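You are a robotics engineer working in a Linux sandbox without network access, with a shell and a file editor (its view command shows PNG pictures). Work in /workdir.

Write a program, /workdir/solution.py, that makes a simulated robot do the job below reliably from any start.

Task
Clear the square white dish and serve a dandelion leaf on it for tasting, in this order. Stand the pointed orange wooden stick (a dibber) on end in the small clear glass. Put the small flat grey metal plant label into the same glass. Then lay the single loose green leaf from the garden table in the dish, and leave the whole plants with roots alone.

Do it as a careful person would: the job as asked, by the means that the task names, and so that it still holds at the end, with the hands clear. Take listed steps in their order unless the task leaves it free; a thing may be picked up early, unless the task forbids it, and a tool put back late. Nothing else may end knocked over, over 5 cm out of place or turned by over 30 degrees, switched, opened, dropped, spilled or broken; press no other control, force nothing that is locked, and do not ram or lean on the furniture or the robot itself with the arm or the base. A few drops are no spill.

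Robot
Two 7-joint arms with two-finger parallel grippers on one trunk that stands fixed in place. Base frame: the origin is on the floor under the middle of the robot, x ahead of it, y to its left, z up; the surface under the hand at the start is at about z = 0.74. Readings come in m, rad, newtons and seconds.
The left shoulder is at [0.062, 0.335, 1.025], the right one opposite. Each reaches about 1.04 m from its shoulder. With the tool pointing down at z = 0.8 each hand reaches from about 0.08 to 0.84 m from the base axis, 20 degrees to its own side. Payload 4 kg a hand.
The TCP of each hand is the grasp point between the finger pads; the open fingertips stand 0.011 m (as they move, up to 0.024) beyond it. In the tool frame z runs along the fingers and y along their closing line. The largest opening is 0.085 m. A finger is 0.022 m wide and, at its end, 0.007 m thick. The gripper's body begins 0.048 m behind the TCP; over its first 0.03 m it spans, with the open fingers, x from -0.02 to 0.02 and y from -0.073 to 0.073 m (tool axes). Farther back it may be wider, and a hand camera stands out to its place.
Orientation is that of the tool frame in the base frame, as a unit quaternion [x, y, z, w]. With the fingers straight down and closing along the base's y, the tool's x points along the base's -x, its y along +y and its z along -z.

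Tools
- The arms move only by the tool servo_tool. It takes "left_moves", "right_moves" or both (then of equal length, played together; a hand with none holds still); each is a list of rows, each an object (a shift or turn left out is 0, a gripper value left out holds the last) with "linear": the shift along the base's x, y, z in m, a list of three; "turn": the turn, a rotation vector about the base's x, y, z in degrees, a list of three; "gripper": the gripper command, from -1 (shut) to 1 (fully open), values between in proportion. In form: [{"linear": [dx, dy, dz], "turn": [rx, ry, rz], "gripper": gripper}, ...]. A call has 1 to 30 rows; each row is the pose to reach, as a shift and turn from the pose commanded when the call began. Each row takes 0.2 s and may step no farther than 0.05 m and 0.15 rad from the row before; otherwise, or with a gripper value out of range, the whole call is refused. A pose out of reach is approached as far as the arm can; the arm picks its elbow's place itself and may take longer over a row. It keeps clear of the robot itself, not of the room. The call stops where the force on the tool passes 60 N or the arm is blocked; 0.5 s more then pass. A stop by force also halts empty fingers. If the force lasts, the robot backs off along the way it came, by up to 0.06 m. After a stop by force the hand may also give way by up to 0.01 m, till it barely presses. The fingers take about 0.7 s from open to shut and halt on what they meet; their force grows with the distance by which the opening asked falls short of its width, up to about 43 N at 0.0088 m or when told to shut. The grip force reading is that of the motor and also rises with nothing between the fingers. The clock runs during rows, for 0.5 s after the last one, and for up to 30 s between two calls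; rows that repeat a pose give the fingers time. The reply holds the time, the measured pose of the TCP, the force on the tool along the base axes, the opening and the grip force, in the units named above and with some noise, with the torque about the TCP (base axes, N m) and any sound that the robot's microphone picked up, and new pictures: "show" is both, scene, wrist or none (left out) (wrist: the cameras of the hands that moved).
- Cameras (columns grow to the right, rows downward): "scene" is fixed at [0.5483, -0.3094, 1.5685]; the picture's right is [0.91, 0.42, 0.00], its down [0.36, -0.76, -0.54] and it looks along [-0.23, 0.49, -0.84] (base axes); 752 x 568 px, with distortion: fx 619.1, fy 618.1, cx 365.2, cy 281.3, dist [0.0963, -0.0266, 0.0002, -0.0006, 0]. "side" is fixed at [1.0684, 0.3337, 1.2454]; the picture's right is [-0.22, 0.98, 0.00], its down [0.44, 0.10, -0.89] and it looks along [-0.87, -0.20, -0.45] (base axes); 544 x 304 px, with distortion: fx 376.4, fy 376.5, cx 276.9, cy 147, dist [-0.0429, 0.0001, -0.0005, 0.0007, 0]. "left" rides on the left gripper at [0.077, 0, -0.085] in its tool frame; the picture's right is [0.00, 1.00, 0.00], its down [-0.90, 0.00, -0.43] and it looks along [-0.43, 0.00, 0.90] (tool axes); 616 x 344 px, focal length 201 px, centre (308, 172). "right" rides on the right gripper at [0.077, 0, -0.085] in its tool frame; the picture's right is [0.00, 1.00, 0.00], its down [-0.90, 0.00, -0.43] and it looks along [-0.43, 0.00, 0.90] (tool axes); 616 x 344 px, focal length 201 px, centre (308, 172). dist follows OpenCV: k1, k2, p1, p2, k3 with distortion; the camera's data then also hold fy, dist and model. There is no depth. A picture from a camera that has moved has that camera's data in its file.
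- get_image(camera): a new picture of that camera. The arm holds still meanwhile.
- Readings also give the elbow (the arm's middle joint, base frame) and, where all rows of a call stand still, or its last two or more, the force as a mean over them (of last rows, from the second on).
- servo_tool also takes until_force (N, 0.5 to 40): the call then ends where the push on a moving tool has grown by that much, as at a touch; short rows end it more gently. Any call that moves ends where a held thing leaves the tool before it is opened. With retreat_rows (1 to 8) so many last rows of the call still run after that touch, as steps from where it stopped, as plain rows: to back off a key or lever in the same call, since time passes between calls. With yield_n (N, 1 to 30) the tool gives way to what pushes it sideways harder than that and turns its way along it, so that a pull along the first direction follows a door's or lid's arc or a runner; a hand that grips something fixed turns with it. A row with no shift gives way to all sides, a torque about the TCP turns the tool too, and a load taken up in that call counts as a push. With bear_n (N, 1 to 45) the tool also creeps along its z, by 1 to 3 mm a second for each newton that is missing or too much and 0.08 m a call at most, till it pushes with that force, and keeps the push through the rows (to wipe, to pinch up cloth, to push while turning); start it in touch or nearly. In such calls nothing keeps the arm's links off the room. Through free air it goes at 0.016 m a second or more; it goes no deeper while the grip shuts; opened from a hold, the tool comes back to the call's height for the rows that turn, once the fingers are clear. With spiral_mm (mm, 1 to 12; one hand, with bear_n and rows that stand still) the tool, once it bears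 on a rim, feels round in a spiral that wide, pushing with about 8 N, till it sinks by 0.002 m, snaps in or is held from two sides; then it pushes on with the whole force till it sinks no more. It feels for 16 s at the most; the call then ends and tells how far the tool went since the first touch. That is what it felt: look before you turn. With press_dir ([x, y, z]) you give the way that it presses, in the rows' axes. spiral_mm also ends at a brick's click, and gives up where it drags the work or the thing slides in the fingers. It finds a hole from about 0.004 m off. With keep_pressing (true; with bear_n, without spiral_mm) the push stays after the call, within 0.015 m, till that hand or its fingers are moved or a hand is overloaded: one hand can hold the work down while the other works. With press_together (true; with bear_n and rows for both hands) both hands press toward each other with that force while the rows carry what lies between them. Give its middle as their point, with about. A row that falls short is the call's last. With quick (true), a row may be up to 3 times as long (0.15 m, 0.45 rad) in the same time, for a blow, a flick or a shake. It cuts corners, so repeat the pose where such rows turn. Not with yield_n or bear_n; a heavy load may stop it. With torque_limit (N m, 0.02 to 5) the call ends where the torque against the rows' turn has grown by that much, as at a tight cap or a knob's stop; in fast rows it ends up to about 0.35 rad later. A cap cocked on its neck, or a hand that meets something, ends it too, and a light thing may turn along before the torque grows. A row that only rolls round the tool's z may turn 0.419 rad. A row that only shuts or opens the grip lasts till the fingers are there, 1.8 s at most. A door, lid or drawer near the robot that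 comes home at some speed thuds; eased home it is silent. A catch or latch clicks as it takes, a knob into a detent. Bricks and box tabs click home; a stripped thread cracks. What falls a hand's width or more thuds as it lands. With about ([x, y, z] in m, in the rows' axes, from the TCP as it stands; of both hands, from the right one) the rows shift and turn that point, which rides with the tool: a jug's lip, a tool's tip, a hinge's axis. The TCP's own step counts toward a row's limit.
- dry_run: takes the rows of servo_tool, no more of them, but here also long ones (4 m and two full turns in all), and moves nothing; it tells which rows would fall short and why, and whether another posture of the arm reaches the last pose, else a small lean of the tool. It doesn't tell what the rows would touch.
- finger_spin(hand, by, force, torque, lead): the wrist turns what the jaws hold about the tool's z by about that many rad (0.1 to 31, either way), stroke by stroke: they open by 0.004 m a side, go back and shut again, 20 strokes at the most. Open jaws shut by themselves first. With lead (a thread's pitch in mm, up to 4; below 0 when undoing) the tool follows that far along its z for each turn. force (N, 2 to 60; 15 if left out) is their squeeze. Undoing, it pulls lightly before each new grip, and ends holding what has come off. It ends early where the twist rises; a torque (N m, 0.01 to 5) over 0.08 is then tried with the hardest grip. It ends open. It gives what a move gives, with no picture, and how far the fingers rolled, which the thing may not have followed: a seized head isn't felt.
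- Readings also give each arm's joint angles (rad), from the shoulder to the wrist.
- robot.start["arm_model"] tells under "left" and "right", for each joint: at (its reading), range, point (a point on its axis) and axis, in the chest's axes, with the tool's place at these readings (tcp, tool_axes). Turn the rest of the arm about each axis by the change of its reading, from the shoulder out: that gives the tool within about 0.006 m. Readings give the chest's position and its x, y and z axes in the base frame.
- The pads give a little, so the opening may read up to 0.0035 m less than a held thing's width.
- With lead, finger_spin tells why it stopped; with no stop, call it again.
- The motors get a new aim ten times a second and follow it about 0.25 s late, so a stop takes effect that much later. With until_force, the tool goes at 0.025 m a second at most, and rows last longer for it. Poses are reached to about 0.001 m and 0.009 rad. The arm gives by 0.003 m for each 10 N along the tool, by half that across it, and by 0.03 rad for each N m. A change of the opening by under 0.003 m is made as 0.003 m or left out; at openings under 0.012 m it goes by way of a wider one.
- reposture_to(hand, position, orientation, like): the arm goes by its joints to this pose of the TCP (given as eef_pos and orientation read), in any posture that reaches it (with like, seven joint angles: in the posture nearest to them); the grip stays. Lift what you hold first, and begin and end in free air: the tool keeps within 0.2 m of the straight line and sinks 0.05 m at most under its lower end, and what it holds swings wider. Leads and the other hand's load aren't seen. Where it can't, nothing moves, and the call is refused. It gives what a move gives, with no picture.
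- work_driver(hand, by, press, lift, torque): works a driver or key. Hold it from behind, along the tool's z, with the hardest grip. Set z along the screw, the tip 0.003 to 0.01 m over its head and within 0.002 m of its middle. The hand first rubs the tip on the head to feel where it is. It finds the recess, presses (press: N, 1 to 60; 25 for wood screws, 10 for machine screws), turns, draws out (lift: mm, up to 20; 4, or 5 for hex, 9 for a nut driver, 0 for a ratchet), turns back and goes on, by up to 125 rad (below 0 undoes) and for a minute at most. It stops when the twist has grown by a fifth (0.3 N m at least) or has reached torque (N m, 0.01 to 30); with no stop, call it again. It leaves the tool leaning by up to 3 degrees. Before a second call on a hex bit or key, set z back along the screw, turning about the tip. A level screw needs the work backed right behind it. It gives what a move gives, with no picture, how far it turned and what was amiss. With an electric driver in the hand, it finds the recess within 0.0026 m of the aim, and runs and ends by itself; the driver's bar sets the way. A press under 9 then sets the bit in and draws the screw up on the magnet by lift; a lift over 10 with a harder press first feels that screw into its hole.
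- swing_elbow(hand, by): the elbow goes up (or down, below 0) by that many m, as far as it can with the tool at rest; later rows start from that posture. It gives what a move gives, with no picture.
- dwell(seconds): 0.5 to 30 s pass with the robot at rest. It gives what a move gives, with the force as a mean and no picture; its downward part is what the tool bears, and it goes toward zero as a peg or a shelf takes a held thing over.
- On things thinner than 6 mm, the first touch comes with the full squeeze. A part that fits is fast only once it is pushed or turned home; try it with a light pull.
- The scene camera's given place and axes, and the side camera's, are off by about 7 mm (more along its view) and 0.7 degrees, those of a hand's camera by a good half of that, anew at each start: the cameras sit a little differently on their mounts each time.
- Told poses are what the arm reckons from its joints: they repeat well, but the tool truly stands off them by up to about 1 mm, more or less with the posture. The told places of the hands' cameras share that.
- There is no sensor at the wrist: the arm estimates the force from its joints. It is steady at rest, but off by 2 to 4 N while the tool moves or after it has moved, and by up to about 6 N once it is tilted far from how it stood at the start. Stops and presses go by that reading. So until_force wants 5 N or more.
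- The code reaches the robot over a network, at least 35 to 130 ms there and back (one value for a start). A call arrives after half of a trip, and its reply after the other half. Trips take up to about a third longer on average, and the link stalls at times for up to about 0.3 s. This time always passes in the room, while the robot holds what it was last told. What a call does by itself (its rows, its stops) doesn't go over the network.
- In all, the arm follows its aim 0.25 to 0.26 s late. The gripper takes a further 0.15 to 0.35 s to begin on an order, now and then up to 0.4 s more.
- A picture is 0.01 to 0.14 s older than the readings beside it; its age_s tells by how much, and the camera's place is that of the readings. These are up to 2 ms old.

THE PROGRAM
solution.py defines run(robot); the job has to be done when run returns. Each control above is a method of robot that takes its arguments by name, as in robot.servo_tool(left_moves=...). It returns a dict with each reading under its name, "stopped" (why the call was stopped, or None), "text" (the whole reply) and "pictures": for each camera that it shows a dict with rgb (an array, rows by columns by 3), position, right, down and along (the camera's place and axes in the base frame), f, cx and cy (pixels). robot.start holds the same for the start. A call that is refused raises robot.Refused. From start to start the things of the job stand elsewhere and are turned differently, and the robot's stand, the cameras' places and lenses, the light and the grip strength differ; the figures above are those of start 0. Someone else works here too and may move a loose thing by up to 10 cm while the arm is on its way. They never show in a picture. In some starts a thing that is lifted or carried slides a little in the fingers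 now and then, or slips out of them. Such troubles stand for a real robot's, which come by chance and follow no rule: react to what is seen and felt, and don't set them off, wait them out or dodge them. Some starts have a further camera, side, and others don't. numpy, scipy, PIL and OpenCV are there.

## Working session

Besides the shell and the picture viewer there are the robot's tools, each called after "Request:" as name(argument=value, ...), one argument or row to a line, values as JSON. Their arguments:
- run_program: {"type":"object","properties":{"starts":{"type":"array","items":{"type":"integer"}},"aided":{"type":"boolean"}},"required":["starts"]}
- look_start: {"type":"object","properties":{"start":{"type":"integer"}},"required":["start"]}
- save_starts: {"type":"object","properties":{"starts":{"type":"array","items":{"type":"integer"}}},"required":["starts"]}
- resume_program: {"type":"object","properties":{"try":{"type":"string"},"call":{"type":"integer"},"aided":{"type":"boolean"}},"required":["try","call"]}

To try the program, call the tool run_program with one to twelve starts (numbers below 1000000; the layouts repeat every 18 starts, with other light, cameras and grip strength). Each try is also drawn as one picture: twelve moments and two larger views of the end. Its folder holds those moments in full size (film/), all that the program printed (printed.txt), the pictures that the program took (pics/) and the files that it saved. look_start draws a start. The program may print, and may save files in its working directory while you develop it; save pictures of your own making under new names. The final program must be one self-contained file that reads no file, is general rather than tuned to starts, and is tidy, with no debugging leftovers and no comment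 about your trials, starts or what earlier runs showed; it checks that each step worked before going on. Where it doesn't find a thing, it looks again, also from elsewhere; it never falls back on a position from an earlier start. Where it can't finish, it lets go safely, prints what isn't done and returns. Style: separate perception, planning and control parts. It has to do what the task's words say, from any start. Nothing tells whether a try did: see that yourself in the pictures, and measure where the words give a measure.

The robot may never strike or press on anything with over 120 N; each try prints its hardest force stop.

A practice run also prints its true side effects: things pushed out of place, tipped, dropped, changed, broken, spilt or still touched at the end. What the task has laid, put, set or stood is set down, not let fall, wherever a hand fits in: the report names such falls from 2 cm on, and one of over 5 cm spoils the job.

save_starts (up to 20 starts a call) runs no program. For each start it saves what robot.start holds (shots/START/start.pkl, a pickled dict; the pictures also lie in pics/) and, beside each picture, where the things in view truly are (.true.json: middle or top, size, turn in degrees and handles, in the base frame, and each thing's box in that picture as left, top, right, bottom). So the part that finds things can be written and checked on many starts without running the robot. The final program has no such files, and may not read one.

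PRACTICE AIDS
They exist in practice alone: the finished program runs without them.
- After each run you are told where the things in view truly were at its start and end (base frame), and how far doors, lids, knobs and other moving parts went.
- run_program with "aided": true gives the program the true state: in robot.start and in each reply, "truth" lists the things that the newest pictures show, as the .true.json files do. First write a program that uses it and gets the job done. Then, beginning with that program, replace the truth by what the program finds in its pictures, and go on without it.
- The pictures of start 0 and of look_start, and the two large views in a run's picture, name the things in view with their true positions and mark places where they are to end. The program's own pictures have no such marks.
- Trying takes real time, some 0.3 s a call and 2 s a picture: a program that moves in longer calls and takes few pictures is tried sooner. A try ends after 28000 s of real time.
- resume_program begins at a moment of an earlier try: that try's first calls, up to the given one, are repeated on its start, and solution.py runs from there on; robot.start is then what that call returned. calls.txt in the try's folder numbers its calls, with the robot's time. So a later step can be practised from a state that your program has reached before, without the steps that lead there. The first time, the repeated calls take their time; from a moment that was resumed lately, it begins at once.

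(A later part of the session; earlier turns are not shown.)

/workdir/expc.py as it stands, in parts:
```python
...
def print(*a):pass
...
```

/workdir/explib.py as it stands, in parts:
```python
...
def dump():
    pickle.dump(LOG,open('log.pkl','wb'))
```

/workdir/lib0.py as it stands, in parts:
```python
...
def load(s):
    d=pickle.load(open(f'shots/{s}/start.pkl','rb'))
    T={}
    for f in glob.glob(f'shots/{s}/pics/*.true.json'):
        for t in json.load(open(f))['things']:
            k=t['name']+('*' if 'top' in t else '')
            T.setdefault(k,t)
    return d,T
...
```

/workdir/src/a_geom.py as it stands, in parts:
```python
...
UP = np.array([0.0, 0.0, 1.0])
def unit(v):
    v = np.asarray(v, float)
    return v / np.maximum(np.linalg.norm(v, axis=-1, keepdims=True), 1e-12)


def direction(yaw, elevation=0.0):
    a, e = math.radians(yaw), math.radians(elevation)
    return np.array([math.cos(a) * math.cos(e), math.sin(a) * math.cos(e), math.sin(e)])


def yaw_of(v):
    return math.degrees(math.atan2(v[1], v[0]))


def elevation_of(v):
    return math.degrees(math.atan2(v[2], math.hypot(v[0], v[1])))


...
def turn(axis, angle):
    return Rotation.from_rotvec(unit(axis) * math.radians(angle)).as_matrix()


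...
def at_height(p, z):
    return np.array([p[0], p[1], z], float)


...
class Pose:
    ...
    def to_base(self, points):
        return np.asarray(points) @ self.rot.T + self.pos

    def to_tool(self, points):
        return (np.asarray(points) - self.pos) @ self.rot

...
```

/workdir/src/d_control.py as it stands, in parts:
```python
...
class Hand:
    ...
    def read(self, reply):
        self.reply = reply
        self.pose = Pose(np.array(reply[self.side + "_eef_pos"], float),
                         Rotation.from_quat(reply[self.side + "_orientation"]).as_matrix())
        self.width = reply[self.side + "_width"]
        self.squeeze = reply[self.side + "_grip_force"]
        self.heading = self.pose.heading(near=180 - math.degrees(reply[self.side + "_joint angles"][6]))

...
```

```bash
cd /workdir && cat > src/b1_camera.py <<'E'

# ---- The hand's shape, in the tool frame ----

FULL_OPENING = 0.085
FINGER_TIP = 0.024
LOW_CORNER = np.array([-0.011, 0.0, FINGER_TIP])   # lowest edge of the fingers when they lean back
LENS = np.array([0.077, 0.0, -0.085])


def gripper_boxes(width):
    """Boxes (x, y and z ranges) that enclose the fingers and their links."""
    half = width / 2
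    tip = FINGER_TIP - 0.013 * (max(width - 0.03, 0.0) / (FULL_OPENING - 0.03)) ** 2
    outer = max(0.066, half + 0.033)
    boxes = [((-0.011, 0.011), (half, half + 0.008), (tip - 0.004, tip)),
             ((-0.011, 0.011), (half, half + 0.013), (tip - 0.037, tip - 0.004)),
             ((-0.018, 0.018), (half, half + 0.033), (tip - 0.064, tip - 0.037)),
             ((-0.020, 0.020), (half, outer), (-0.075, tip - 0.056)),
             ((-0.030, 0.030), (0.0, 0.045), (-0.095, -0.054))]
    return boxes + [(x, (-y[1], -y[0]), z) for x, y, z in boxes]


WRIST_BOXES = [((-0.057, -0.030), (-0.018, 0.018), (-0.120, -0.080)),
               ((0.065, 0.103), (-0.015, 0.015), (-0.118, -0.078)),
               ((0.038, 0.088), (-0.046, 0.046), (-0.165, -0.135)),
               ((-0.042, 0.042), (-0.042, 0.042), (-0.360, -0.095))]


# ======================================================================================
# Perception
# ======================================================================================

WOOD = np.array([135.0, 118.0, 106.0])   # pictures are balanced so that the table has this colour


@dataclass
class Calibration:
    """What the pictures tell about the hand camera's mount, its colours and the table."""
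    shift: np.ndarray
    twist: np.ndarray
    table: float
    gains: np.ndarray


class View:
    """One picture of the hand camera together with the place it was taken from."""

    def __init__(self, picture, pose, width, calibration):
        self.picture, self.pose, self.width = picture, pose, width
        self.raw = np.asarray(picture["rgb"], np.float32)
        self.focal = np.array([picture["f"], picture.get("fy", picture["f"])], float)
        self.centre = np.array([picture["cx"], picture["cy"]], float) - 0.5
        if picture.get("dist") is not None:
            matrix = np.vstack([np.c_[np.diag(self.focal), self.centre], UP])
            self.raw = cv2.undistort(self.raw, matrix, np.array(picture["dist"], float))
        self.calibrate(calibration)
        self.open = self.unhidden()

    def calibrate(self, calibration):
        p, rot = self.picture, self.pose.rot
        self.table = calibration.table
        self.position = np.array(p["position"]) + rot @ calibration.shift
        self.axes = Rotation.from_rotvec(rot @ calibration.twist).apply([p["right"], p["down"], p["along"]])
        self.rgb = self.raw * calibration.gains.astype(np.float32)

    def project(self, points):
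        local = (np.asarray(points) - self.position) @ self.axes.T
        return local[..., :2] / np.maximum(local[..., 2:], 1e-3) * self.focal + self.centre

    def unhidden(self):
        """1 where the picture shows the room, 0 where it shows the gripper."""
        mask = np.ones(self.raw.shape[:2], np.uint8)
        for box in gripper_boxes(self.width):
            corners = self.project(self.pose.to_base(list(itertools.product(*box))))
            cv2.fillConvexPoly(mask, cv2.convexHull(corners.round().astype(np.int32)), 0)
        return cv2.erode(mask, np.ones((5, 5), np.uint8)).astype(np.float32)

    def sample(self, image, points):
        """The image's values at a 2-D array of points, and which of the points are in sight."""
        pixels = self.project(points).astype(np.float32)
        values = cv2.remap(image, pixels, None, cv2.INTER_LINEAR, borderMode=cv2.BORDER_REPLICATE)
        return values, cv2.remap(self.open, pixels, None, cv2.INTER_LINEAR) > 0.99


class Grid:
    """A level lattice of points; pictures are mapped onto it to be seen from straight above."""

    def __init__(self, centre, half, cell):
        self.cell = cell
        x, y = (c + cell * np.arange(-round(h / cell), round(h / cell) + 1)
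                for c, h in zip(centre, np.broadcast_to(half, 2)))
        self.xy = np.stack(np.meshgrid(x, y, indexing="ij"), -1)

    def at(self, z):
        return np.dstack([self.xy, np.full(self.xy.shape[:2], z)])

    def blur(self, image, sigma):
        return cv2.GaussianBlur(image.astype(np.float32), (0, 0), sigma / self.cell)

    def mean(self, views, feature, heights):
        """The mean of feature(rgb) over the views and heights, and how many views saw each cell."""
        total, count = 0.0, 0.0
        for view in views:
            image = feature(view.rgb).astype(np.float32)
            for z in heights:
                values, seen = view.sample(image, self.at(z))
                total, count = total + values * seen, count + seen
        return (total / np.maximum(count, 1)).astype(np.float32), count / len(heights)


WORK_AREA = Grid((0.55, 0.12), (0.37, 0.56), 0.002)


def grey(rgb):
    return rgb.mean(-1)


def calibrate(views, calibration):
    """Balance the colours, and correct mount and table height until all views show one table top."""
    grid = Grid((0.55, 0.12), (0.25, 0.40), 0.002)
    colours = []
    for view in views:
        values, seen = view.sample(view.raw, grid.at(calibration.table))
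        colours.append(values[seen])
    gains = WOOD / np.median(np.concatenate(colours), 0)
    spread = np.array([0.004] * 3 + [0.008] * 3 + [0.01])
    origin = np.r_[calibration.shift, calibration.twist, calibration.table]
    state = origin.copy()
    for blur in (0.008, 0.006, 0.004, 0.004, 0.003, 0.003, 0.002, 0.002, 0.002):
        calibration = Calibration(state[:3], state[3:6], state[6], gains)
        points = grid.at(calibration.table)
        images, slopes, weights = [], [], []
        for view in views:
            view.calibrate(calibration)
            image, seen = view.sample(np.log(grey(view.rgb) + 20), points)
            images.append(grid.blur(image, blur) - grid.blur(image, 3 * blur))
            rays = points - view.position
            gx, gy = np.gradient(images[-1], grid.cell)
            normal = np.dstack([gx, gy, -(gx * rays[..., 0] + gy * rays[..., 1]) / rays[..., 2]])
            slopes.append(np.dstack([normal @ view.pose.rot, np.cross(rays, normal) @ view.pose.rot,
                                     -normal[..., 2]]))
            weights.append((grid.blur(seen, 2 * blur) > 0.95) * unit(rays)[..., 2] ** 4)
        information, pull = np.diag(spread ** -2.0), (origin - state) / spread ** 2
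        for i, j in itertools.combinations(range(len(views)), 2):
            error = images[i] - images[j]
            noise = grid.blur(error ** 2, 0.012) + 1e-5
            mismatch = noise / (grid.blur(images[i] ** 2 + images[j] ** 2, 0.012) + 1e-5)
            weight = np.minimum(weights[i], weights[j]) * np.exp(-4 * mismatch) / noise * 0.01
            used = weight > 1e-3
            slope = (slopes[i] - slopes[j])[used]
            information += (slope.T * weight[used]) @ slope
            pull += slope.T @ (weight * error)[used]
        state = state + np.linalg.solve(information, pull)
    calibration = Calibration(state[:3], state[3:6], state[6], gains)
    for view in views:
        view.calibrate(calibration)
    return calibration

E
sed -i '/^FULL_OPENING = 0.085$/,+2d' src/d_control.py
cat > dl.py <<'E'
"""dev helpers"""
import glob,pickle,time,sys
src=''.join(open(f).read() for f in sorted(glob.glob('/workdir/src/[abc]*.py')))
exec(compile(src,'main','exec'))
np.set_printoptions(precision=4,suppress=True,linewidth=160)
def cal0(): return Calibration(np.zeros(3),np.zeros(3),0.74,np.ones(3))
def mkview(r,cal):
    v=View(r['pictures']['left'],Pose(np.array(r['left_eef_pos']),Rotation.from_quat(r['left_orientation']).as_matrix()),r['left_width'],cal)
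    v.tag=r.get('tag');v.truth=r.get('truth',[]);v.r=r;return v
def survey(d):
    L=pickle.load(open(d+'/log.pkl','rb'));T={}
    for r in L:
        for t in r.get('truth',[]):
            if 'top' not in t:T[t['name']]=t
    return [mkview(r,cal0()) for r in L],T
DIRS=sorted(glob.glob('/workdir/runs/01[45]_*'),key=lambda d:int(d.split('start')[1]))
def bgr(a): return np.clip(a,0,255).astype(np.uint8)[:,:,::-1].copy() if a.ndim==3 else cv2.cvtColor(np.clip(a,0,255).astype(np.uint8),cv2.COLOR_GRAY2BGR)
def tile(ims,cols,out):
    h=max(m.shape[0] for m in ims);w=max(m.shape[1] for m in ims)
    ims=[cv2.copyMakeBorder(m,0,h-m.shape[0],0,w-m.shape[1],0) for m in ims]
    while len(ims)%cols: ims.append(ims[0]*0)
    cv2.imwrite(out,np.vstack([np.hstack(ims[i:i+cols]) for i in range(0,len(ims),cols)]))
E
cat > t1.py <<'E'
from dl import *
ims=[];C={}
for d in DIRS:
    V,T=survey(d)
    t=time.time();c=calibrate(V[1:6],cal0());t=time.time()-t
    c2=calibrate(V[0:],cal0())
    C[d]=(c.shift,c.twist,c.table,c.gains)
    print(d[-7:],'%.1f'%t,c.shift*1000,np.degrees(c.twist).round(2),round(c.table,4),'|',((c2.shift-c.shift)*1000).round(1),np.degrees(c2.twist-c.twist).round(2),round(c2.table,4),c.gains.round(2))
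    for v in V:v.calibrate(c)
    if len(ims)<4:
        ims.append(bgr(np.dstack([WORK_AREA.mean(V[1:6],lambda a:a[...,k],[c.table])[0] for k in range(3)])))
pickle.dump(C,open('cal.pkl','wb'))
v=V[3];ims.append(bgr(v.rgb*(0.6+0.4*v.open[...,None])+np.array([40,0,0])*(1-v.open[...,None])));ims.append(bgr(V[7].rgb))
tile(ims,2,'v/a.png')
E
python t1.py
```

```text
start18 2.6 [ 0.7639 -1.4337 -5.837 ] [0.06 0.07 0.57] 0.7397 | [-0.2  0.  -0.3] [ 0.05  0.02 -0.06] 0.7402 [0.89 0.89 0.96]
start20 2.4 [ 4.6566 -3.9388 -0.1593] [-0.37 -0.   -0.31] 0.74 | [-0.   0.1 -0.3] [0.02 0.01 0.01] 0.7401 [1.01 1.07 1.15]
start21 2.4 [-1.204  -4.0851  1.2345] [ 0.2  -0.27  0.29] 0.7385 | [-0.8  0.  -0.5] [ 0.04  0.04 -0.03] 0.7397 [0.99 0.96 0.95]
start22 2.3 [ 3.6325 -0.6707 -4.1782] [ 0.13 -0.02  0.22] 0.741 | [ 0.2 -0.6  0.6] [-0.05  0.02 -0.06] 0.74 [0.91 0.91 0.96]
start25 2.1 [ 2.9241 -0.6338 -0.8512] [-0.26 -0.58 -0.03] 0.74 | [-0.5 -0.  -0.2] [-0.01  0.06  0.01] 0.7404 [0.92 0.89 0.99]
start27 2.3 [-7.6069  3.7262 13.6731] [ 0.21 -0.35  0.09] 0.7386 | [-2.   0.8  0. ] [-0.03  0.16  0.18] 0.7407 [0.93 0.91 0.97]
start28 2.5 [-1.4568 -1.8052  7.9463] [-0.44  0.04 -0.12] 0.7408 | [-0.1 -0.5  0.2] [-0.01  0.02 -0.07] 0.7406 [0.83 0.79 0.8 ]
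start31 2.4 [-3.1571  0.9687  7.3301] [ 0.08 -0.35  0.12] 0.7403 | [-0.5 -0.1  0. ] [-0.03  0.08  0.  ] 0.7402 [1.   0.96 0.97]
start32 2.4 [-1.1489 -0.4656 -0.9502] [0.2  0.1  0.43] 0.7407 | [-0.3  0.1 -0.5] [-0.    0.04  0.01] 0.7409 [1.03 0.95 0.97]
start33 2.1 [-2.9498 -2.549   9.322 ] [-0.24  0.19 -0.08] 0.7397 | [ 0.6 -0.2  0.4] [ 0.02 -0.09 -0.06] 0.7393 [0.91 0.92 0.97]
start34 2.3 [-5.3393  0.6349  8.6135] [-0.13  0.35  0.12] 0.7399 | [ 0.3  0.6 -0.3] [ 0.04 -0.02  0.05] 0.74 [1.12 1.04 1.11]
```

View /workdir/v/a.png

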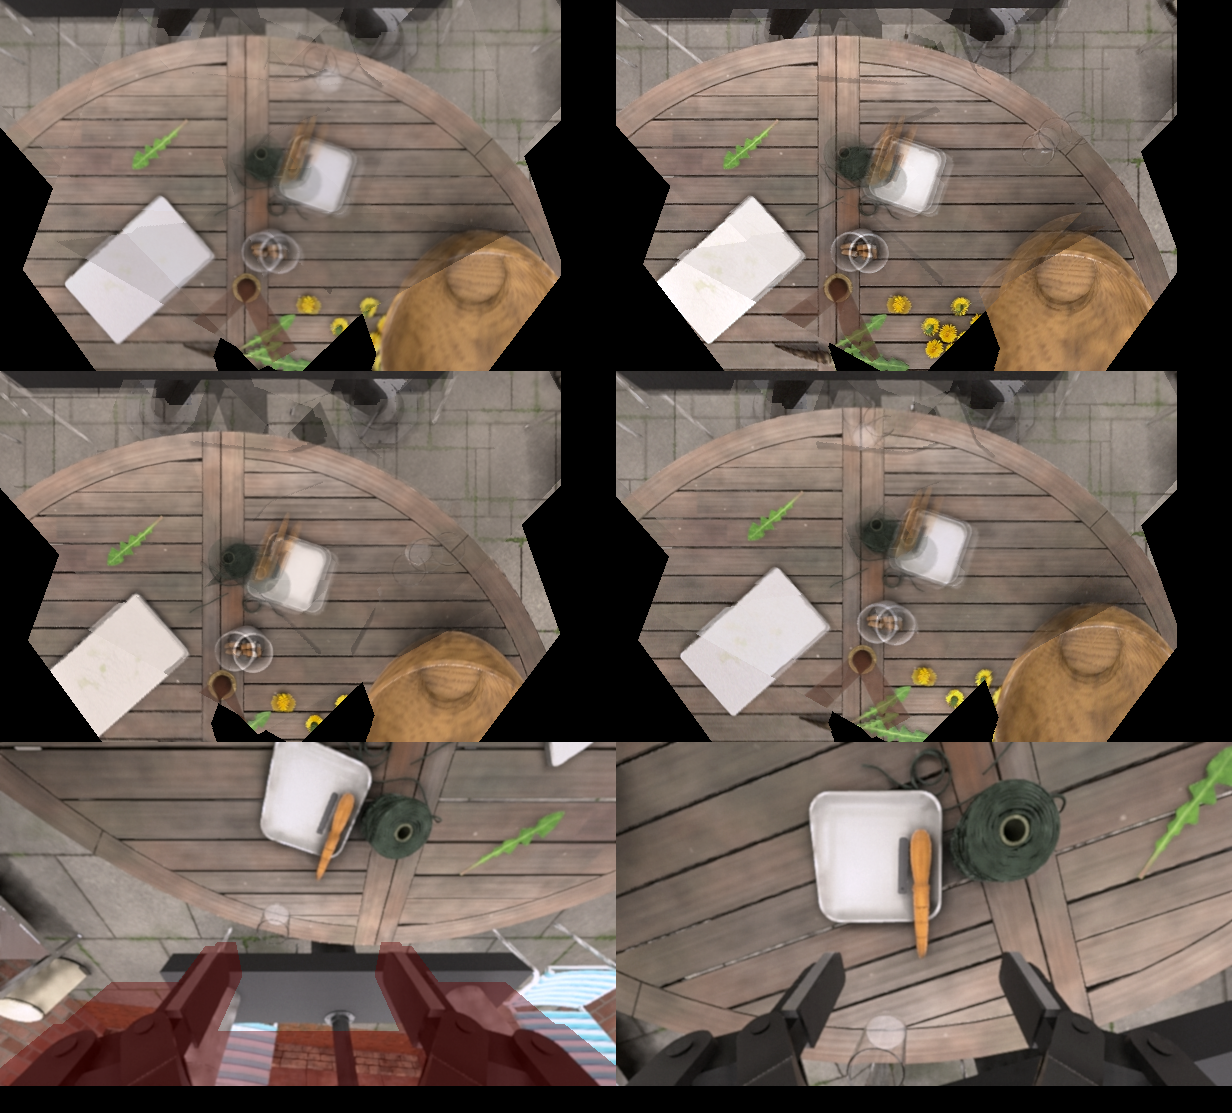

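```bash
cd /workdir && sed -i 's/spread = np.array(\[0.004\] \* 3 + \[0.008\] \* 3 + \[0.01\])/spread = np.array([0.005, 0.005, 0.01, 0.008, 0.008, 0.008, 0.01])/; s/for blur in (0.008, 0.006, 0.004, 0.004, 0.003, 0.003, 0.002, 0.002, 0.002):/for blur in (0.008, 0.008, 0.006, 0.004, 0.004, 0.003, 0.003, 0.002, 0.002, 0.002, 0.002):/' src/b1_camera.py && cat > t1.py <<'E'
from dl import *
C={}
for d in DIRS:
    V,T=survey(d)
    c=calibrate(V[0:6],cal0())
    c2=calibrate(V[0:],cal0())
    C[d]=(c.shift,c.twist,c.table,c.gains)
    print(d[-7:],c.shift*1000,np.degrees(c.twist).round(2),round(c.table,4),'|',((c2.shift-c.shift)*1000).round(1),np.degrees(c2.twist-c.twist).round(2),round(c2.table,4))
pickle.dump(C,open('cal.pkl','wb'))
E
python t1.py; cat >> dl.py <<'E'
def calsurvey(d):
    V,T=survey(d);c=Calibration(*pickle.load(open('/workdir/cal.pkl','rb'))[d])
    for v in V:v.calibrate(c)
    return V,T,c
E
cat > t2.py <<'E'
from dl import *
A={}
for d in DIRS:
    V,T,c=calsurvey(d)
    o=np.array(T['wooden dibber']['centre'])-[0.48,0.162,0.76]
    P=dict(dibber=[0.51,0.152,0.757],dibtip=[0.445,0.174,0.764],label=[0.515,0.171,0.748],dish=[0.53,0.21,0.746],leaf=[0.484,-0.143,0.742],stem=[0.43,-0.078,0.742],spool=[0.506,0.066,0.817],bowl=[0.66,0.48,0.83],pole=[0.75,0.05,0.80],redslat=[0.62,0.075,0.74],wood=[0.42,0.3,0.74],wood2=[0.55,0.33,0.74],board=[0.714,-0.16,0.748],flower=[0.788,0.298,0.755])
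    for k,p in P.items():
        for v in V:
            x,s=v.sample(v.rgb,(np.array(p)+o)[None,None])
            if s[0,0]:A.setdefault(k,[]).append(x[0,0])
for k,a in A.items():
    a=np.array(a)+4;f=np.c_[np.log(a[:,0]/a[:,1]),np.log(a[:,1]/a[:,2]),a.mean(1)]
    print('%-8s'%k,len(a),'RG',np.percentile(f[:,0],[5,25,50,75,95]).round(2),'GB',np.percentile(f[:,1],[5,25,50,75,95]).round(2),'V',np.percentile(f[:,2],[5,25,50,75,95]).round())
ims=[]
for d in DIRS[:9]:
    V,T,c=calsurvey(d);v=V[7]
    u=v.project(np.array(T['zinc plant label']['centre'])).astype(int)
    ims.append(cv2.resize(bgr(v.rgb[max(u[1]-80,0):u[1]+100,u[0]-110:u[0]+60]),None,fx=2.2,fy=2.2,interpolation=cv2.INTER_CUBIC))
tile(ims[:8],4,'v/a.png')
E
python t2.py
```

```text
start18 [ 0.9376 -1.7116 -6.045 ] [0.07 0.04 0.5 ] 0.7399 | [-0.4  0.3 -0.1] [0.04 0.05 0.  ] 0.7402
start20 [ 4.6719 -3.8465 -0.2969] [-0.35  0.01 -0.32] 0.7399 | [-0.   0.  -0.2] [-0.   -0.    0.02] 0.7401
start21 [-1.2318 -4.5229  1.0753] [ 0.2  -0.27  0.2 ] 0.7386 | [-0.8  0.5 -0.3] [0.04 0.05 0.06] 0.7397
start22 [ 3.6241 -0.7564 -4.1348] [ 0.1  -0.01  0.24] 0.7409 | [ 0.2 -0.5  0.5] [-0.02  0.01 -0.07] 0.74
start25 [ 2.8886 -0.62   -0.9171] [-0.27 -0.58 -0.02] 0.7402 | [-0.4 -0.1 -0.2] [-0.01  0.06  0.  ] 0.7404
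start27 [-9.2716  4.7117 13.3851] [ 0.19 -0.23  0.3 ] 0.7408 | [-0.3 -0.2  0.3] [-0.    0.03 -0.02] 0.7407
start28 [-1.1624 -2.0914  8.0282] [-0.45 -0.02 -0.16] 0.7408 | [-0.4 -0.2  0.1] [-0.    0.07 -0.03] 0.7406
start31 [-3.1095  0.9825  7.3388] [ 0.05 -0.36  0.14] 0.7404 | [-0.5 -0.1  0. ] [-0.    0.09 -0.02] 0.7402
start32 [-0.9615 -0.4203 -0.9216] [0.2  0.06 0.44] 0.7409 | [-0.5  0.  -0.5] [-0.01  0.09 -0.  ] 0.7409
start33 [-2.6797 -2.6208  9.2719] [-0.2   0.15 -0.13] 0.7396 | [ 0.3 -0.1  0.5] [-0.01 -0.05 -0.01] 0.7393
start34 [-5.1408  0.7971  8.4284] [-0.13  0.36  0.13] 0.7397 | [ 0.1  0.4 -0.1] [ 0.04 -0.03  0.04] 0.74
dibber   79 RG [-0.09  0.33  0.37  0.39  0.41] GB [0.14 0.52 0.56 0.59 0.63] V [ 67. 129. 140. 150. 160.]
dibtip   85 RG [0.29 0.34 0.37 0.38 0.39] GB [0.47 0.52 0.55 0.59 0.62] V [126. 141. 150. 159. 169.]
label    86 RG [-0.06  0.04  0.05  0.06  0.18] GB [-0.01 -0.    0.01  0.03  0.2 ] V [ 67.  94. 107. 116. 131.]
dish     85 RG [-0.01  0.02  0.03  0.04  0.05] GB [-0.06 -0.03 -0.02 -0.01  0.02] V [207. 224. 234. 242. 253.]
leaf     77 RG [-0.32 -0.3  -0.28 -0.26 -0.22] GB [0.58 0.66 0.69 0.74 0.8 ] V [107. 116. 122. 132. 143.]
stem     80 RG [0.07 0.09 0.11 0.13 0.16] GB [0.18 0.19 0.2  0.22 0.27] V [139. 152. 157. 163. 175.]
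spool    64 RG [-0.11 -0.1  -0.09 -0.08 -0.07] GB [0.11 0.12 0.14 0.15 0.19] V [49. 67. 72. 76. 85.]
bowl     19 RG [0.25 0.26 0.27 0.29 0.3 ] GB [0.32 0.34 0.35 0.42 0.48] V [ 90. 105. 121. 127. 133.]
pole     18 RG [0.4  0.42 0.46 0.47 0.49] GB [0.2  0.22 0.25 0.27 0.29] V [56. 67. 69. 72. 77.]
redslat  63 RG [0.24 0.25 0.25 0.26 0.27] GB [0.14 0.16 0.17 0.18 0.19] V [ 96. 103. 107. 113. 118.]
wood     75 RG [0.09 0.1  0.1  0.11 0.12] GB [0.05 0.06 0.07 0.07 0.08] V [125. 133. 136. 142. 152.]
wood2    60 RG [0.13 0.13 0.14 0.14 0.14] GB [0.07 0.08 0.09 0.09 0.1 ] V [117. 122. 127. 133. 141.]
board    28 RG [0.01 0.03 0.04 0.04 0.05] GB [-0.04 -0.02 -0.01  0.01  0.02] V [199. 217. 227. 234. 247.]
flower   21 RG [-0.2  -0.15 -0.07 -0.01  0.04] GB [0.52 0.58 0.67 0.78 1.32] V [ 81.  88. 106. 113. 128.]
```

View /workdir/v/a.png

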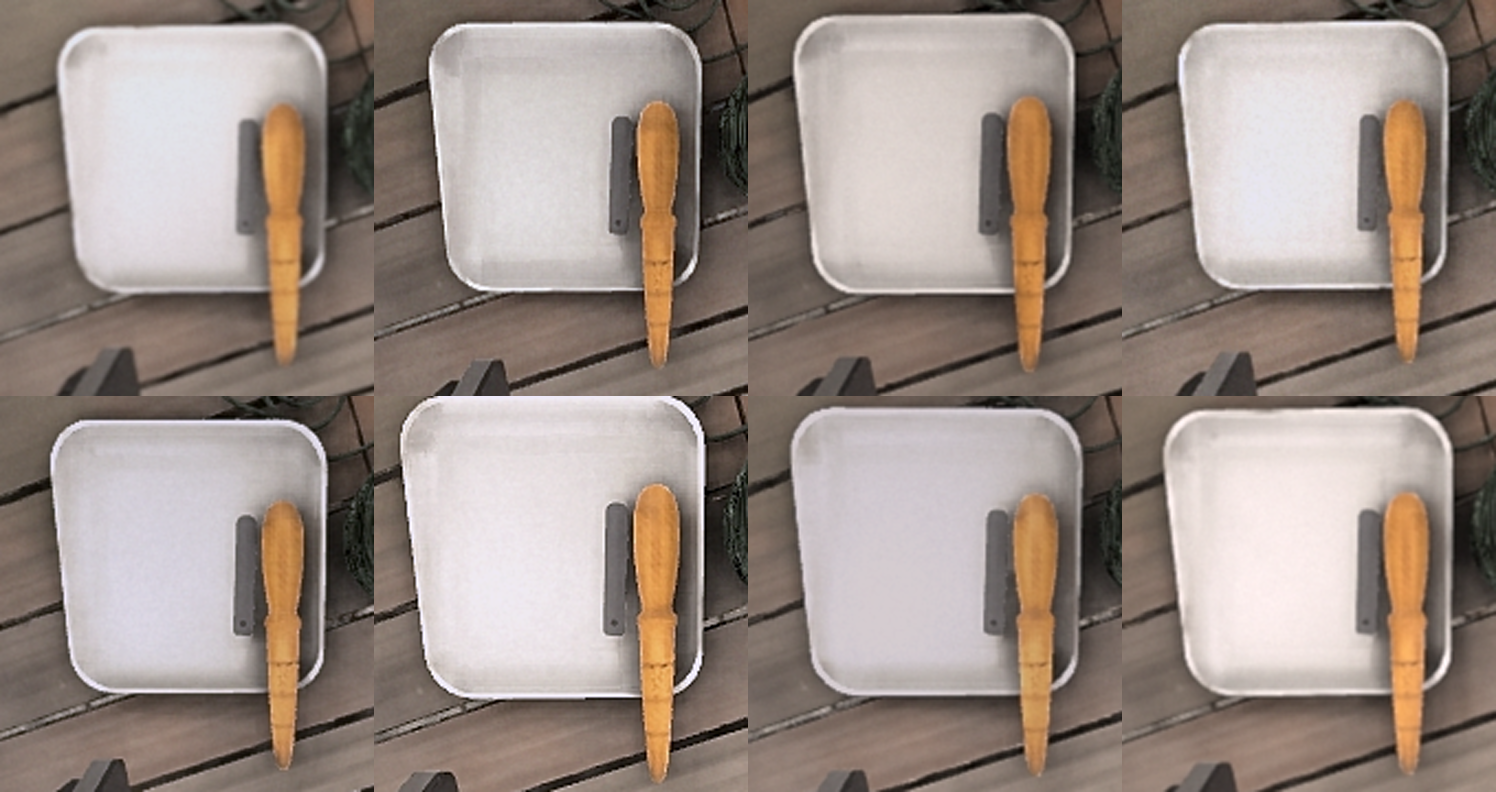

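```bash
cd /workdir && cat > t2.py <<'E'
from dl import *
W=[]
s=np.arange(-0.075,0.0751,0.001);t=np.arange(-0.014,0.01401,0.00025)
for d in DIRS:
    V,T,c=calsurvey(d);v=V[7]
    cc=np.array(T['wooden dibber']['centre']);u=direction(161,5)
    n=unit(np.cross(u,cc-v.position))
    P=cc+s[:,None,None]*u+t[None,:,None]*n
    a=v.rgb+4
    x,_=v.sample(np.log(a[...,0]/a[...,2]),P)
    m=(x>0.55)
    w=m.sum(1)*0.25;k=np.where(w>0)[0]
    print(d[-7:],s[k[0]].round(4),s[k[-1]].round(4),(m*t).sum()/m.sum())
    W.append(w[k[0]:k[0]+130])
print(np.median(W,0)[::2]/2)
ims=[]
for d in DIRS:
    V,T,c=calsurvey(d)
    g=np.array(T['small glass']['centre']);G=Grid(g[:2],0.05,0.0008)
    for v in V[:8]:
        x,sn=v.sample(v.rgb,G.at(0.798));ims.append(bgr(x*sn[...,None]))
tile(ims,8,'v/a.png')
E
python t2.py
```

```text
start18 -0.063 0.06 0.00021157958038221206
start20 -0.063 0.061 0.0013590439445461814
start21 -0.065 0.061 -0.00023814905709117887
start22 -0.065 0.06 0.0018454676636494958
start25 -0.062 0.063 -9.146341463402416e-06
start27 -0.065 0.062 -6.38129587446094e-05
start28 -0.063 0.062 0.0021547012177853446
start31 -0.064 0.059 -0.00021515251989388714
start32 -0.065 0.06 -0.0008697347893915642
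start33 -0.064 0.061 0.0009429079415251018
start34 -0.062 0.063 -0.0008246534525197448
[ 2.5    5.25   6.75   7.5    8.25   9.125  9.375 10.    10.25  10.25  10.375 10.625 10.25  10.25  10.125 10.125  9.875  9.5    9.25   9.125  8.625  8.25
  7.875  7.75   7.375  7.375  8.     8.125  8.25   8.25   7.875  7.625  7.375  7.875  7.75   7.75   7.625  8.     7.75   7.875  7.75   7.375  6.625  6.5
  6.625  7.75   7.75   7.5    7.375  7.     6.625  6.625  6.125  6.     6.125  6.5    6.25   6.     5.5    4.125  3.375  2.75   1.875  0.     0.   ]
```

View /workdir/v/a.png

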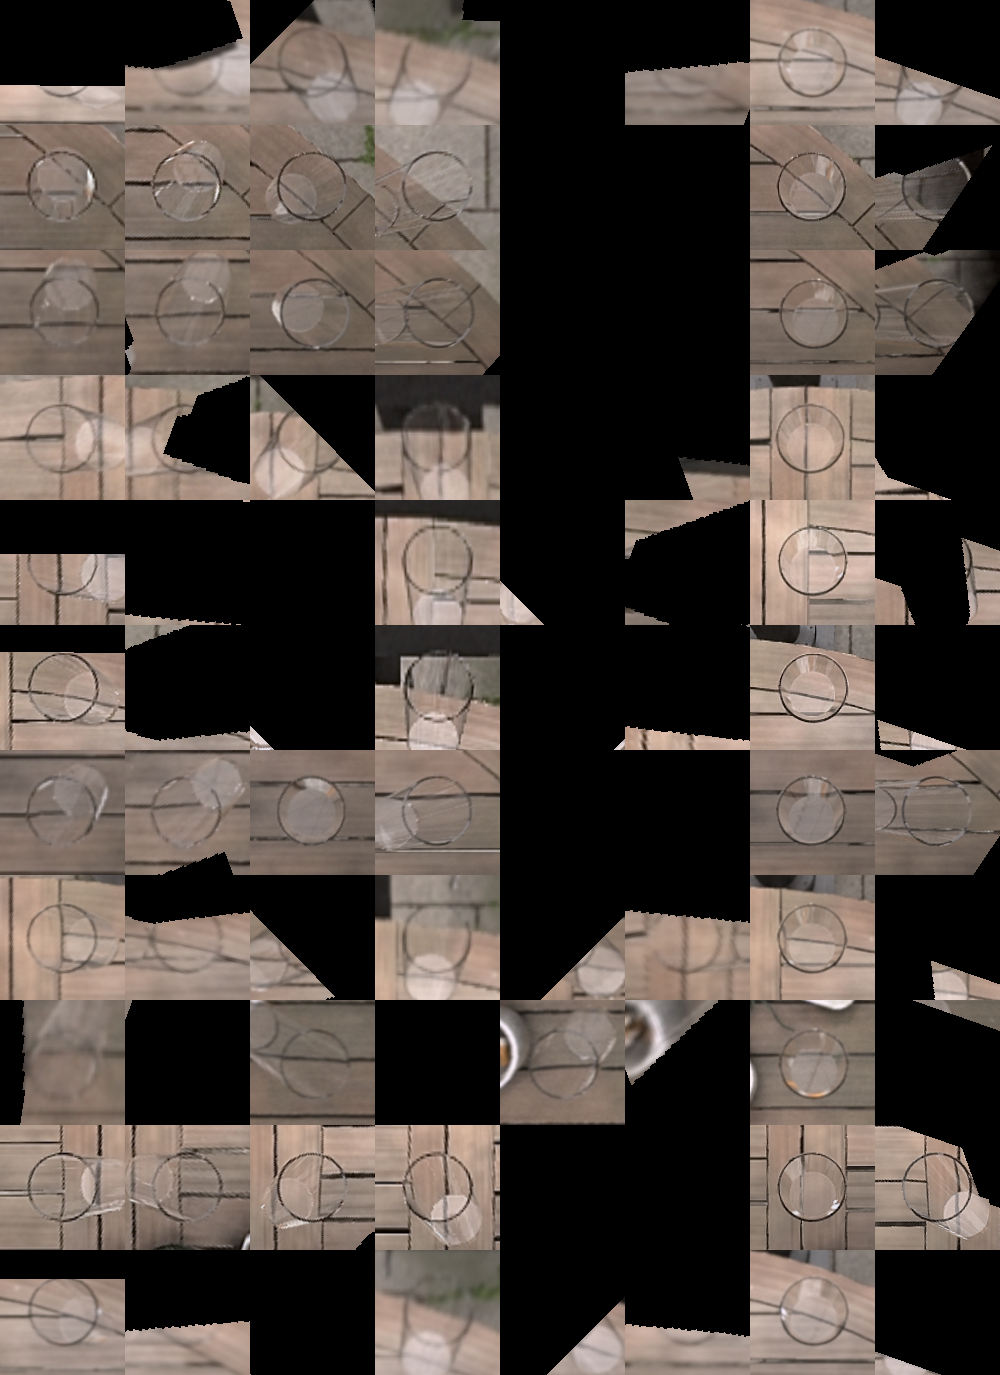

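```bash
cd /workdir && cat > src/a_things.py <<'E'

# ---- The things, with their sizes; heights count from the table ----

DISH_HALF, DISH_CORNER, DISH_RIM, DISH_FLOOR = 0.0625, 0.018, 0.016, 0.0057
GLASS_RADIUS, GLASS_RIM, GLASS_FLOOR = 0.027, 0.058, 0.009
DIBBER_LENGTH = 0.127
DIBBER_PROFILE = 0.001 * np.array([[0, 2, 4, 8, 12, 20, 30, 40, 48, 54, 60, 80, 100, 112, 121, 127],
                                   [0, 4.5, 6, 7.5, 8.5, 9, 8.8, 7.6, 6.6, 7.5, 7.3, 6.7, 5.7, 5, 3.2, 0]])
LABEL_LENGTH, LABEL_WIDTH = 0.058, 0.010
LEAF_LENGTH = 0.137


@dataclass
class Rod:
    """A long thing: its middle and its direction (for dibber and leaf, toward the tip)."""
    centre: np.ndarray
    axis: np.ndarray

    def at(self, offset):
        return self.centre + np.multiply.outer(offset, self.axis)

    def into(self, pose):
        return Rod(pose.to_tool(self.centre), self.axis @ pose.rot)

    def out_of(self, pose):
        return Rod(pose.to_base(self.centre), pose.rot @ self.axis)

    def reversed(self):
        return Rod(self.centre, -self.axis)


@dataclass
class Dish:
    centre: np.ndarray   # on the table
    yaw: float

    def outside(self, points):
        """How far points lie beyond the rim, seen from above; negative inside."""
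        local = np.abs((np.asarray(points) - self.centre) @ turn(UP, self.yaw))[..., :2]
        local -= DISH_HALF - DISH_CORNER
        return np.linalg.norm(np.maximum(local, 0), axis=-1) + np.minimum(local.max(-1), 0) - DISH_CORNER


@dataclass
class Column:
    """An upright round thing."""
    centre: np.ndarray   # on the table
    radius: float
    height: float

E
mv src/a_geom.py src/a1_geom.py; mv src/a_things.py src/a2_things.py
cat > src/b2_detect.py <<'E'

# ---- Colours ----

def tints(rgb):
    red, green, blue = np.moveaxis(np.log(rgb + 4), -1, 0)
    return red - green, green - blue, grey(rgb)


def colour_class(redness, yellowness, brightness):
    def mask(rgb):
        bounds = (redness, yellowness, brightness)
        return np.all([(v > low) & (v < high) for v, (low, high) in zip(tints(rgb), bounds)], 0)
    return mask


is_orange = colour_class((0.26, 0.60), (0.36, 1.1), (60, 255))
is_white = colour_class((-0.06, 0.09), (-0.12, 0.07), (165, 999))
is_leaf = colour_class((-0.70, -0.08), (0.28, 2.0), (55, 255))
is_twine = colour_class((-0.30, -0.02), (0.02, 0.30), (15, 110))
is_bowl = colour_class((0.18, 0.50), (0.28, 1.1), (50, 220))
is_pole = colour_class((0.33, 0.80), (0.10, 0.38), (25, 120))


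def orangeness(rgb):
    return np.clip((rgb[..., 0] - rgb[..., 2] - 25) / 85, 0, 1) * (tints(rgb)[0] > 0.12)


def whiteness(rgb):
    return np.clip((rgb.min(-1) - 100) / 110, 0, 1)


def label_likeness(rgb):
    redness, yellowness, brightness = tints(cv2.GaussianBlur(rgb, (0, 0), 0.7))
    return np.exp(-0.5 * (((redness - 0.04) / 0.05) ** 2 + (np.maximum(yellowness, 0) / 0.04) ** 2
                          + (np.log((brightness + 4) / 105) / 0.3) ** 2))


def darkness(rgb):
    return -np.log(grey(rgb) + 20)


# ---- Searching and fitting ----

def match_shape(grid, image, outside, reach, yaws=(0.0,), border=0.012):
    """For each cell, how well the image shows a shape there (inside less border), and at what yaw.

    outside(along, across) is the distance from the shape's outline, negative within.
    """
    offsets = Grid((0, 0), reach + border, grid.cell).at(0.0)
    scores = []
    for yaw in yaws:
        distance = outside(offsets @ direction(yaw), offsets @ direction(yaw + 90))
        inner, outer = distance < 0, (distance > grid.cell) & (distance < border)
        kernel = (inner / inner.sum() - outer / outer.sum()).astype(np.float32)
        scores.append(cv2.filter2D(image, -1, kernel, borderType=cv2.BORDER_CONSTANT))
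    return np.max(scores, 0), np.asarray(yaws)[np.argmax(scores, 0)]


def bar(length, width):
    return lambda along, across: np.maximum(np.abs(along) - length / 2, np.abs(across) - width / 2)


def peak(score):
    return np.unravel_index(np.argmax(score), score.shape)


def fit_outline(views, feature, outline, starts, scale, gaps=(0.003, 0.0012)):
    """The parameters whose outline has the most feature just inside and the least just outside.

    outline(parameters, view) gives points and their outward normals.  Returns the parameters
    and the mean contrast across the outline.
    """
    images = [feature(view.rgb).astype(np.float32) for view in views]

    def contrast(parameters, gap):
        total, count, size = 0.0, 0, 0
        for view, image in zip(views, images):
            points, normals = outline(parameters, view)
            values, seen = view.sample(image, np.stack([points - gap * normals, points + gap * normals]))
            seen = seen.all(0)
            total, count, size = total + (values[0] - values[1])[seen].sum(), count + seen.sum(), len(points)
        return total / max(count, 0.3 * size)

    best = max((np.array(start, float) for start in starts), key=lambda p: contrast(p, gaps[0]))
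    for gap in gaps:
        simplex = best + np.vstack([np.zeros(len(best)), np.diag(scale)]) * gap / gaps[0]
        best = optimize.minimize(lambda p: -contrast(p, gap) - contrast(p, 0.5 * gap), best, method="Nelder-Mead",
                                 options={"initial_simplex": simplex, "maxfev": 70 * len(best),
                                          "xatol": 1e-4, "fatol": 1e-4}).x
    return best, contrast(best, gaps[-1])


def steepest(views, point, count):
    """The views that see the point from nearest and most nearly straight above."""
    def rank(view):
        ray = view.position - point
        seen = view.sample(view.open, Grid(point[:2], 0.04, 0.02).at(point[2]))[1].mean()
        return seen ** 2 * unit(ray)[2] ** 4 / np.linalg.norm(ray)
    return sorted(views, key=rank, reverse=True)[:count]


# ---- The dish ----

def dish_outline(parameters, view):
    x, y, yaw = parameters
    straight = DISH_HALF - DISH_CORNER
    points, normals = [], []
    for side in range(4):
        normal, along = direction(yaw + 90 * side), direction(yaw + 90 * side + 90)
        points.append(DISH_HALF * normal + np.outer(np.linspace(-straight, straight, 15), along))
        normals.append(np.tile(normal, (15, 1)))
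    return np.vstack(points) + [x, y, view.table + DISH_RIM], np.vstack(normals)


def find_dish(views, grid=WORK_AREA):
    table = views[0].table
    image = grid.mean(views, is_white, [table + DISH_RIM])[0]
    shape = Dish(np.zeros(3), 0.0)
    score, yaws = match_shape(grid, image, lambda a, b: shape.outside(np.dstack([a, b, 0 * a])), 0.085,
                              np.arange(0, 90, 7.5), border=0.02)
    score -= 2 * np.maximum(grid.blur(image, 0.07) - 0.45, 0)   # a white thing far larger than the dish
    cell = peak(score)
    if score[cell] < 0.35:
        return None
    near = steepest(views, at_height(grid.xy[cell], table), 2)
    (x, y, yaw), contrast = fit_outline(near, whiteness, dish_outline, [[*grid.xy[cell], yaws[cell]]],
                                        [0.004, 0.004, 4], gaps=(0.005, 0.002))
    return Dish(np.array([x, y, table]), yaw) if contrast > 0.2 else None


# ---- The glass ----

def ring_scores(views, grid):
    """How much each cell looks like the middle of the glass's rim, a thin dark circle."""
    def shifted(image, offset):
        matrix = np.float32([[1, 0, -offset[1] / grid.cell], [0, 1, -offset[0] / grid.cell]])
        return cv2.warpAffine(image, matrix, image.shape[::-1])

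    total, count = 0.0, 0.0
    for view in views:
        points = grid.at(view.table + GLASS_RIM)
        image, seen = view.sample(darkness(view.rgb), points)
        weight = (ndimage.binary_erosion(seen, iterations=3) * unit(points - view.position)[..., 2] ** 6)
        weight = weight.astype(np.float32)
        for yaw in np.arange(0, 180, 11.25):
            radial = direction(yaw)
            ridge = image - np.maximum(shifted(image, 0.003 * radial), shifted(image, -0.003 * radial))
            ridge = np.clip(ridge / 0.08, 0, 1) * weight
            for offset in (GLASS_RADIUS * radial, -GLASS_RADIUS * radial):
                total, count = total + shifted(ridge, offset), count + shifted(weight, offset)
    return total / (count + 6.0)


def rim_outline(parameters, view):
    radial = np.array([direction(yaw) for yaw in range(0, 360, 6)])
    centre = np.array([parameters[0], parameters[1], view.table + GLASS_RIM])
    return (centre + np.vstack([(GLASS_RADIUS + 0.0012) * radial, (GLASS_RADIUS - 0.0012) * radial]),
            np.vstack([radial, -radial]))


def glass_candidates(views, grid, others, count):
    """The likeliest places of the glass, each with its score, away from the other upright things."""
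    score = ring_scores(views, grid)
    for column in others:
        score[np.linalg.norm(grid.xy - column.centre[:2], axis=-1) < column.radius + 0.015] = 0
    found = []
    for _ in range(count):
        cell = peak(score)
        found.append((at_height(grid.xy[cell], views[0].table), float(score[cell])))
        score[np.linalg.norm(grid.xy - grid.xy[cell], axis=-1) < 0.04] = 0
    return found


# ---- Things to keep clear of ----

def find_column(views, colour, radius, height, levels, threshold):
    grid = Grid((0.60, 0.12), (0.42, 0.62), 0.004)
    image = grid.mean(views, colour, [views[0].table + z for z in levels])[0]
    score = match_shape(grid, image, lambda a, b: np.hypot(a, b) - radius, radius, border=0.02)[0]
    cell = peak(score)
    return Column(at_height(grid.xy[cell], views[0].table), radius, height) if score[cell] > threshold else None


def find_obstacles(views):
    kinds = [(is_twine, 0.036, 0.079, (0.04, 0.06, 0.077), 0.2),
             (is_bowl, 0.140, 0.112, (0.11,), 0.3),
             (is_pole, 0.021, 1.500, (0.03, 0.06, 0.09, 0.12), 0.15)]
    return [column for column in (find_column(views, *kind) for kind in kinds) if column]


# ---- The dibber ----

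def dibber_outline(rod, view):
    stations = np.r_[0.002, 0.005, np.arange(0.01, 0.122, 0.004)]
    middles = rod.at(stations - DIBBER_LENGTH / 2)
    across = unit(np.cross(rod.axis, middles - view.position))
    radii = np.interp(stations, *DIBBER_PROFILE)[:, None]
    points, normals = [middles + radii * across, middles - radii * across], [across, -across]
    for sign, radius in ((-1, 0.008), (1, 0.0035)):
        ball = rod.at(sign * (DIBBER_LENGTH / 2 - radius))
        side = unit(np.cross(rod.axis, ball - view.position))
        out = sign * unit(np.cross(ball - view.position, side))
        fan = np.radians(np.linspace(-35, 35, 6))[:, None]
        normals.append(np.cos(fan) * out + np.sin(fan) * side)
        points.append(ball + radius * normals[-1])
    return np.vstack(points), np.vstack(normals)


def fit_dibber(views, guesses):
    """The dibber's place and direction in space, from its outline in the views."""
    def rod(p):
        return Rod(p[:3], unit(p[3:]))

    starts = [np.r_[guess.centre, guess.axis] for guess in guesses]
    best, contrast = fit_outline(views, orangeness, lambda p, view: dibber_outline(rod(p), view), starts,
                                 [0.005] * 3 + [0.1] * 3, gaps=(0.004, 0.002, 0.0015))
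    return rod(best), contrast


def find_lying_dibber(views, grid=WORK_AREA):
    z = views[0].table + 0.015
    image = grid.mean(views, is_orange, [z])[0]
    score, yaws = match_shape(grid, image, bar(DIBBER_LENGTH - 0.01, 0.014), 0.066, np.arange(0, 180, 7.5))
    cell = peak(score)
    if score[cell] < 0.3:
        return None
    centre = at_height(grid.xy[cell], z)
    guesses = [Rod(centre + lift * UP, direction(yaws[cell] + flip, rise))
               for lift in (-0.007, 0, 0.005) for rise in (-5, 0, 6) for flip in (0,)]
    near = steepest(views, centre, 3)
    rod, contrast = max((fit_dibber(near, options) for options in (guesses, [g.reversed() for g in guesses])),
                        key=lambda fit: fit[1])
    return rod if contrast > 0.3 else None

E
cat > t3.py <<'E'
from dl import *
for d in DIRS:
    V,T,c=calsurvey(d);S=V[:6]
    t=time.time();D=find_dish(S);t1=time.time()-t
    e=lambda a,k:((a-np.array(T[k]['centre']))*1000).round(1)
    D2=find_dish(V[7:9])
    print(d[-7:],'dish %.1f'%t1,e(D.centre,'square dish')[:2],round(D.yaw%90,1),e(D2.centre,'square dish')[:2],round(D2.yaw%90,1))
    t=time.time();r=find_lying_dibber(S);t1=time.time()-t
    r2=find_lying_dibber(V[7:9])
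    print('   dibber %.1f'%t1,*[(e(r.centre,'wooden dibber'),round(yaw_of(r.axis),1),round(elevation_of(r.axis),1)) for r in (r,r2)])
    o=np.array(T['wooden dibber']['centre'])-[0.48,0.162,0.76]
    O=find_obstacles(S);print('   obst',[(k.centre-o)[:2].round(3) for k in O])
    t=time.time();G=glass_candidates(S,Grid((0.5,0.15),(0.3,0.45),0.0015),O,3);t1=time.time()-t
    G2=glass_candidates(V[6:7],Grid(T['small glass']['centre'][:2],0.14,0.001),O,2)
    print('   glass %.1f'%t1,[(e(g,'small glass')[:2],round(s,2)) for g,s in G+G2])
E
python t3.py | sed 's/array//g'
```

```text
start18 dish 0.7 [0.2 0.3] 71.4 [ 0.4 -0.3] 71.2
   dibber 2.7 (([0. , 0.6, 0.9]), 161.4, 4.3) (([-0.5,  0.3,  0.7]), 161.7, 1.6)
   obst [([0.504, 0.084]), ([0.7  , 0.504]), ([0.756, 0.052])]
   glass 1.1 [(([-0.5,  0.5]), 0.45), (([  8.5, 323. ]), 0.27), (([ 11.5, 270.5]), 0.21), (([0., 0.]), 0.74), (([121., -42.]), 0.32)]
start20 dish 0.6 [-0.2 -0.2] 71.7 [-0.1 -0.5] 71.0
   dibber 2.3 (([ 0.1, -1.2,  0.6]), 161.5, 4.5) (([-0.4, -1. ,  0.8]), 161.8, 2.9)
   obst [([0.504, 0.081]), ([0.708, 0.509]), ([0.756, 0.053])]
   glass 1.0 [(([-1.5,  0. ]), 0.65), (([ 102. , -373.5]), 0.26), (([-184.5, -145.5]), 0.26), (([ 0., -1.]), 0.77), (([32., 67.]), 0.28)]
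start21 dish 0.5 [1.4 1.7] 71.4 [1.5 1.4] 71.2Traceback (most recent call last):
  File "/workdir/t3.py", line 10, in <module>
    print('   dibber %.1f'%t1,*[(e(r.centre,'wooden dibber'),round(yaw_of(r.axis),1),round(elevation_of(r.axis),1)) for r in (r,r2)])
                                   ^^^^^^^^
AttributeError: 'NoneType' object has no attribute 'centre'
```

```bash
cd /workdir && cat > t4.py <<'E'
from dl import *
ims=[]
for d in DIRS[2:8]:
    V,T,c=calsurvey(d);S=V[:6];grid=WORK_AREA
    image=grid.mean(S,is_orange,[0.755])[0]
    score, yaws = match_shape(grid, image, bar(DIBBER_LENGTH - 0.01, 0.014), 0.066, np.arange(0, 180, 7.5))
    cell=peak(score);print(d[-7:],grid.xy[cell],score[cell],yaws[cell],T['wooden dibber']['centre'])
    ims.append(bgr(np.dstack([image,grid.mean(S,is_leaf,[0.742])[0],grid.mean(S,label_likeness,[0.747])[0]])*255))
tile(ims,2,'v/a.png')
E
python t4.py
```

```text
start21 [0.534 0.112] 0.6155557 165.0 [0.53, 0.113, 0.76]
start22 [0.484 0.158] 0.5809922 165.0 [0.48, 0.163, 0.76]
start25 [0.43 0.16] 0.5935071 165.0 [0.43, 0.162, 0.76]
start27 [0.482 0.11 ] 0.5325834 165.0 [0.48, 0.113, 0.76]
start28 [0.912 0.372] 0.52954006 90.0 [0.48, 0.113, 0.76]
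start31 [0.912 0.402] 0.60325974 90.0 [0.53, 0.162, 0.76]
```

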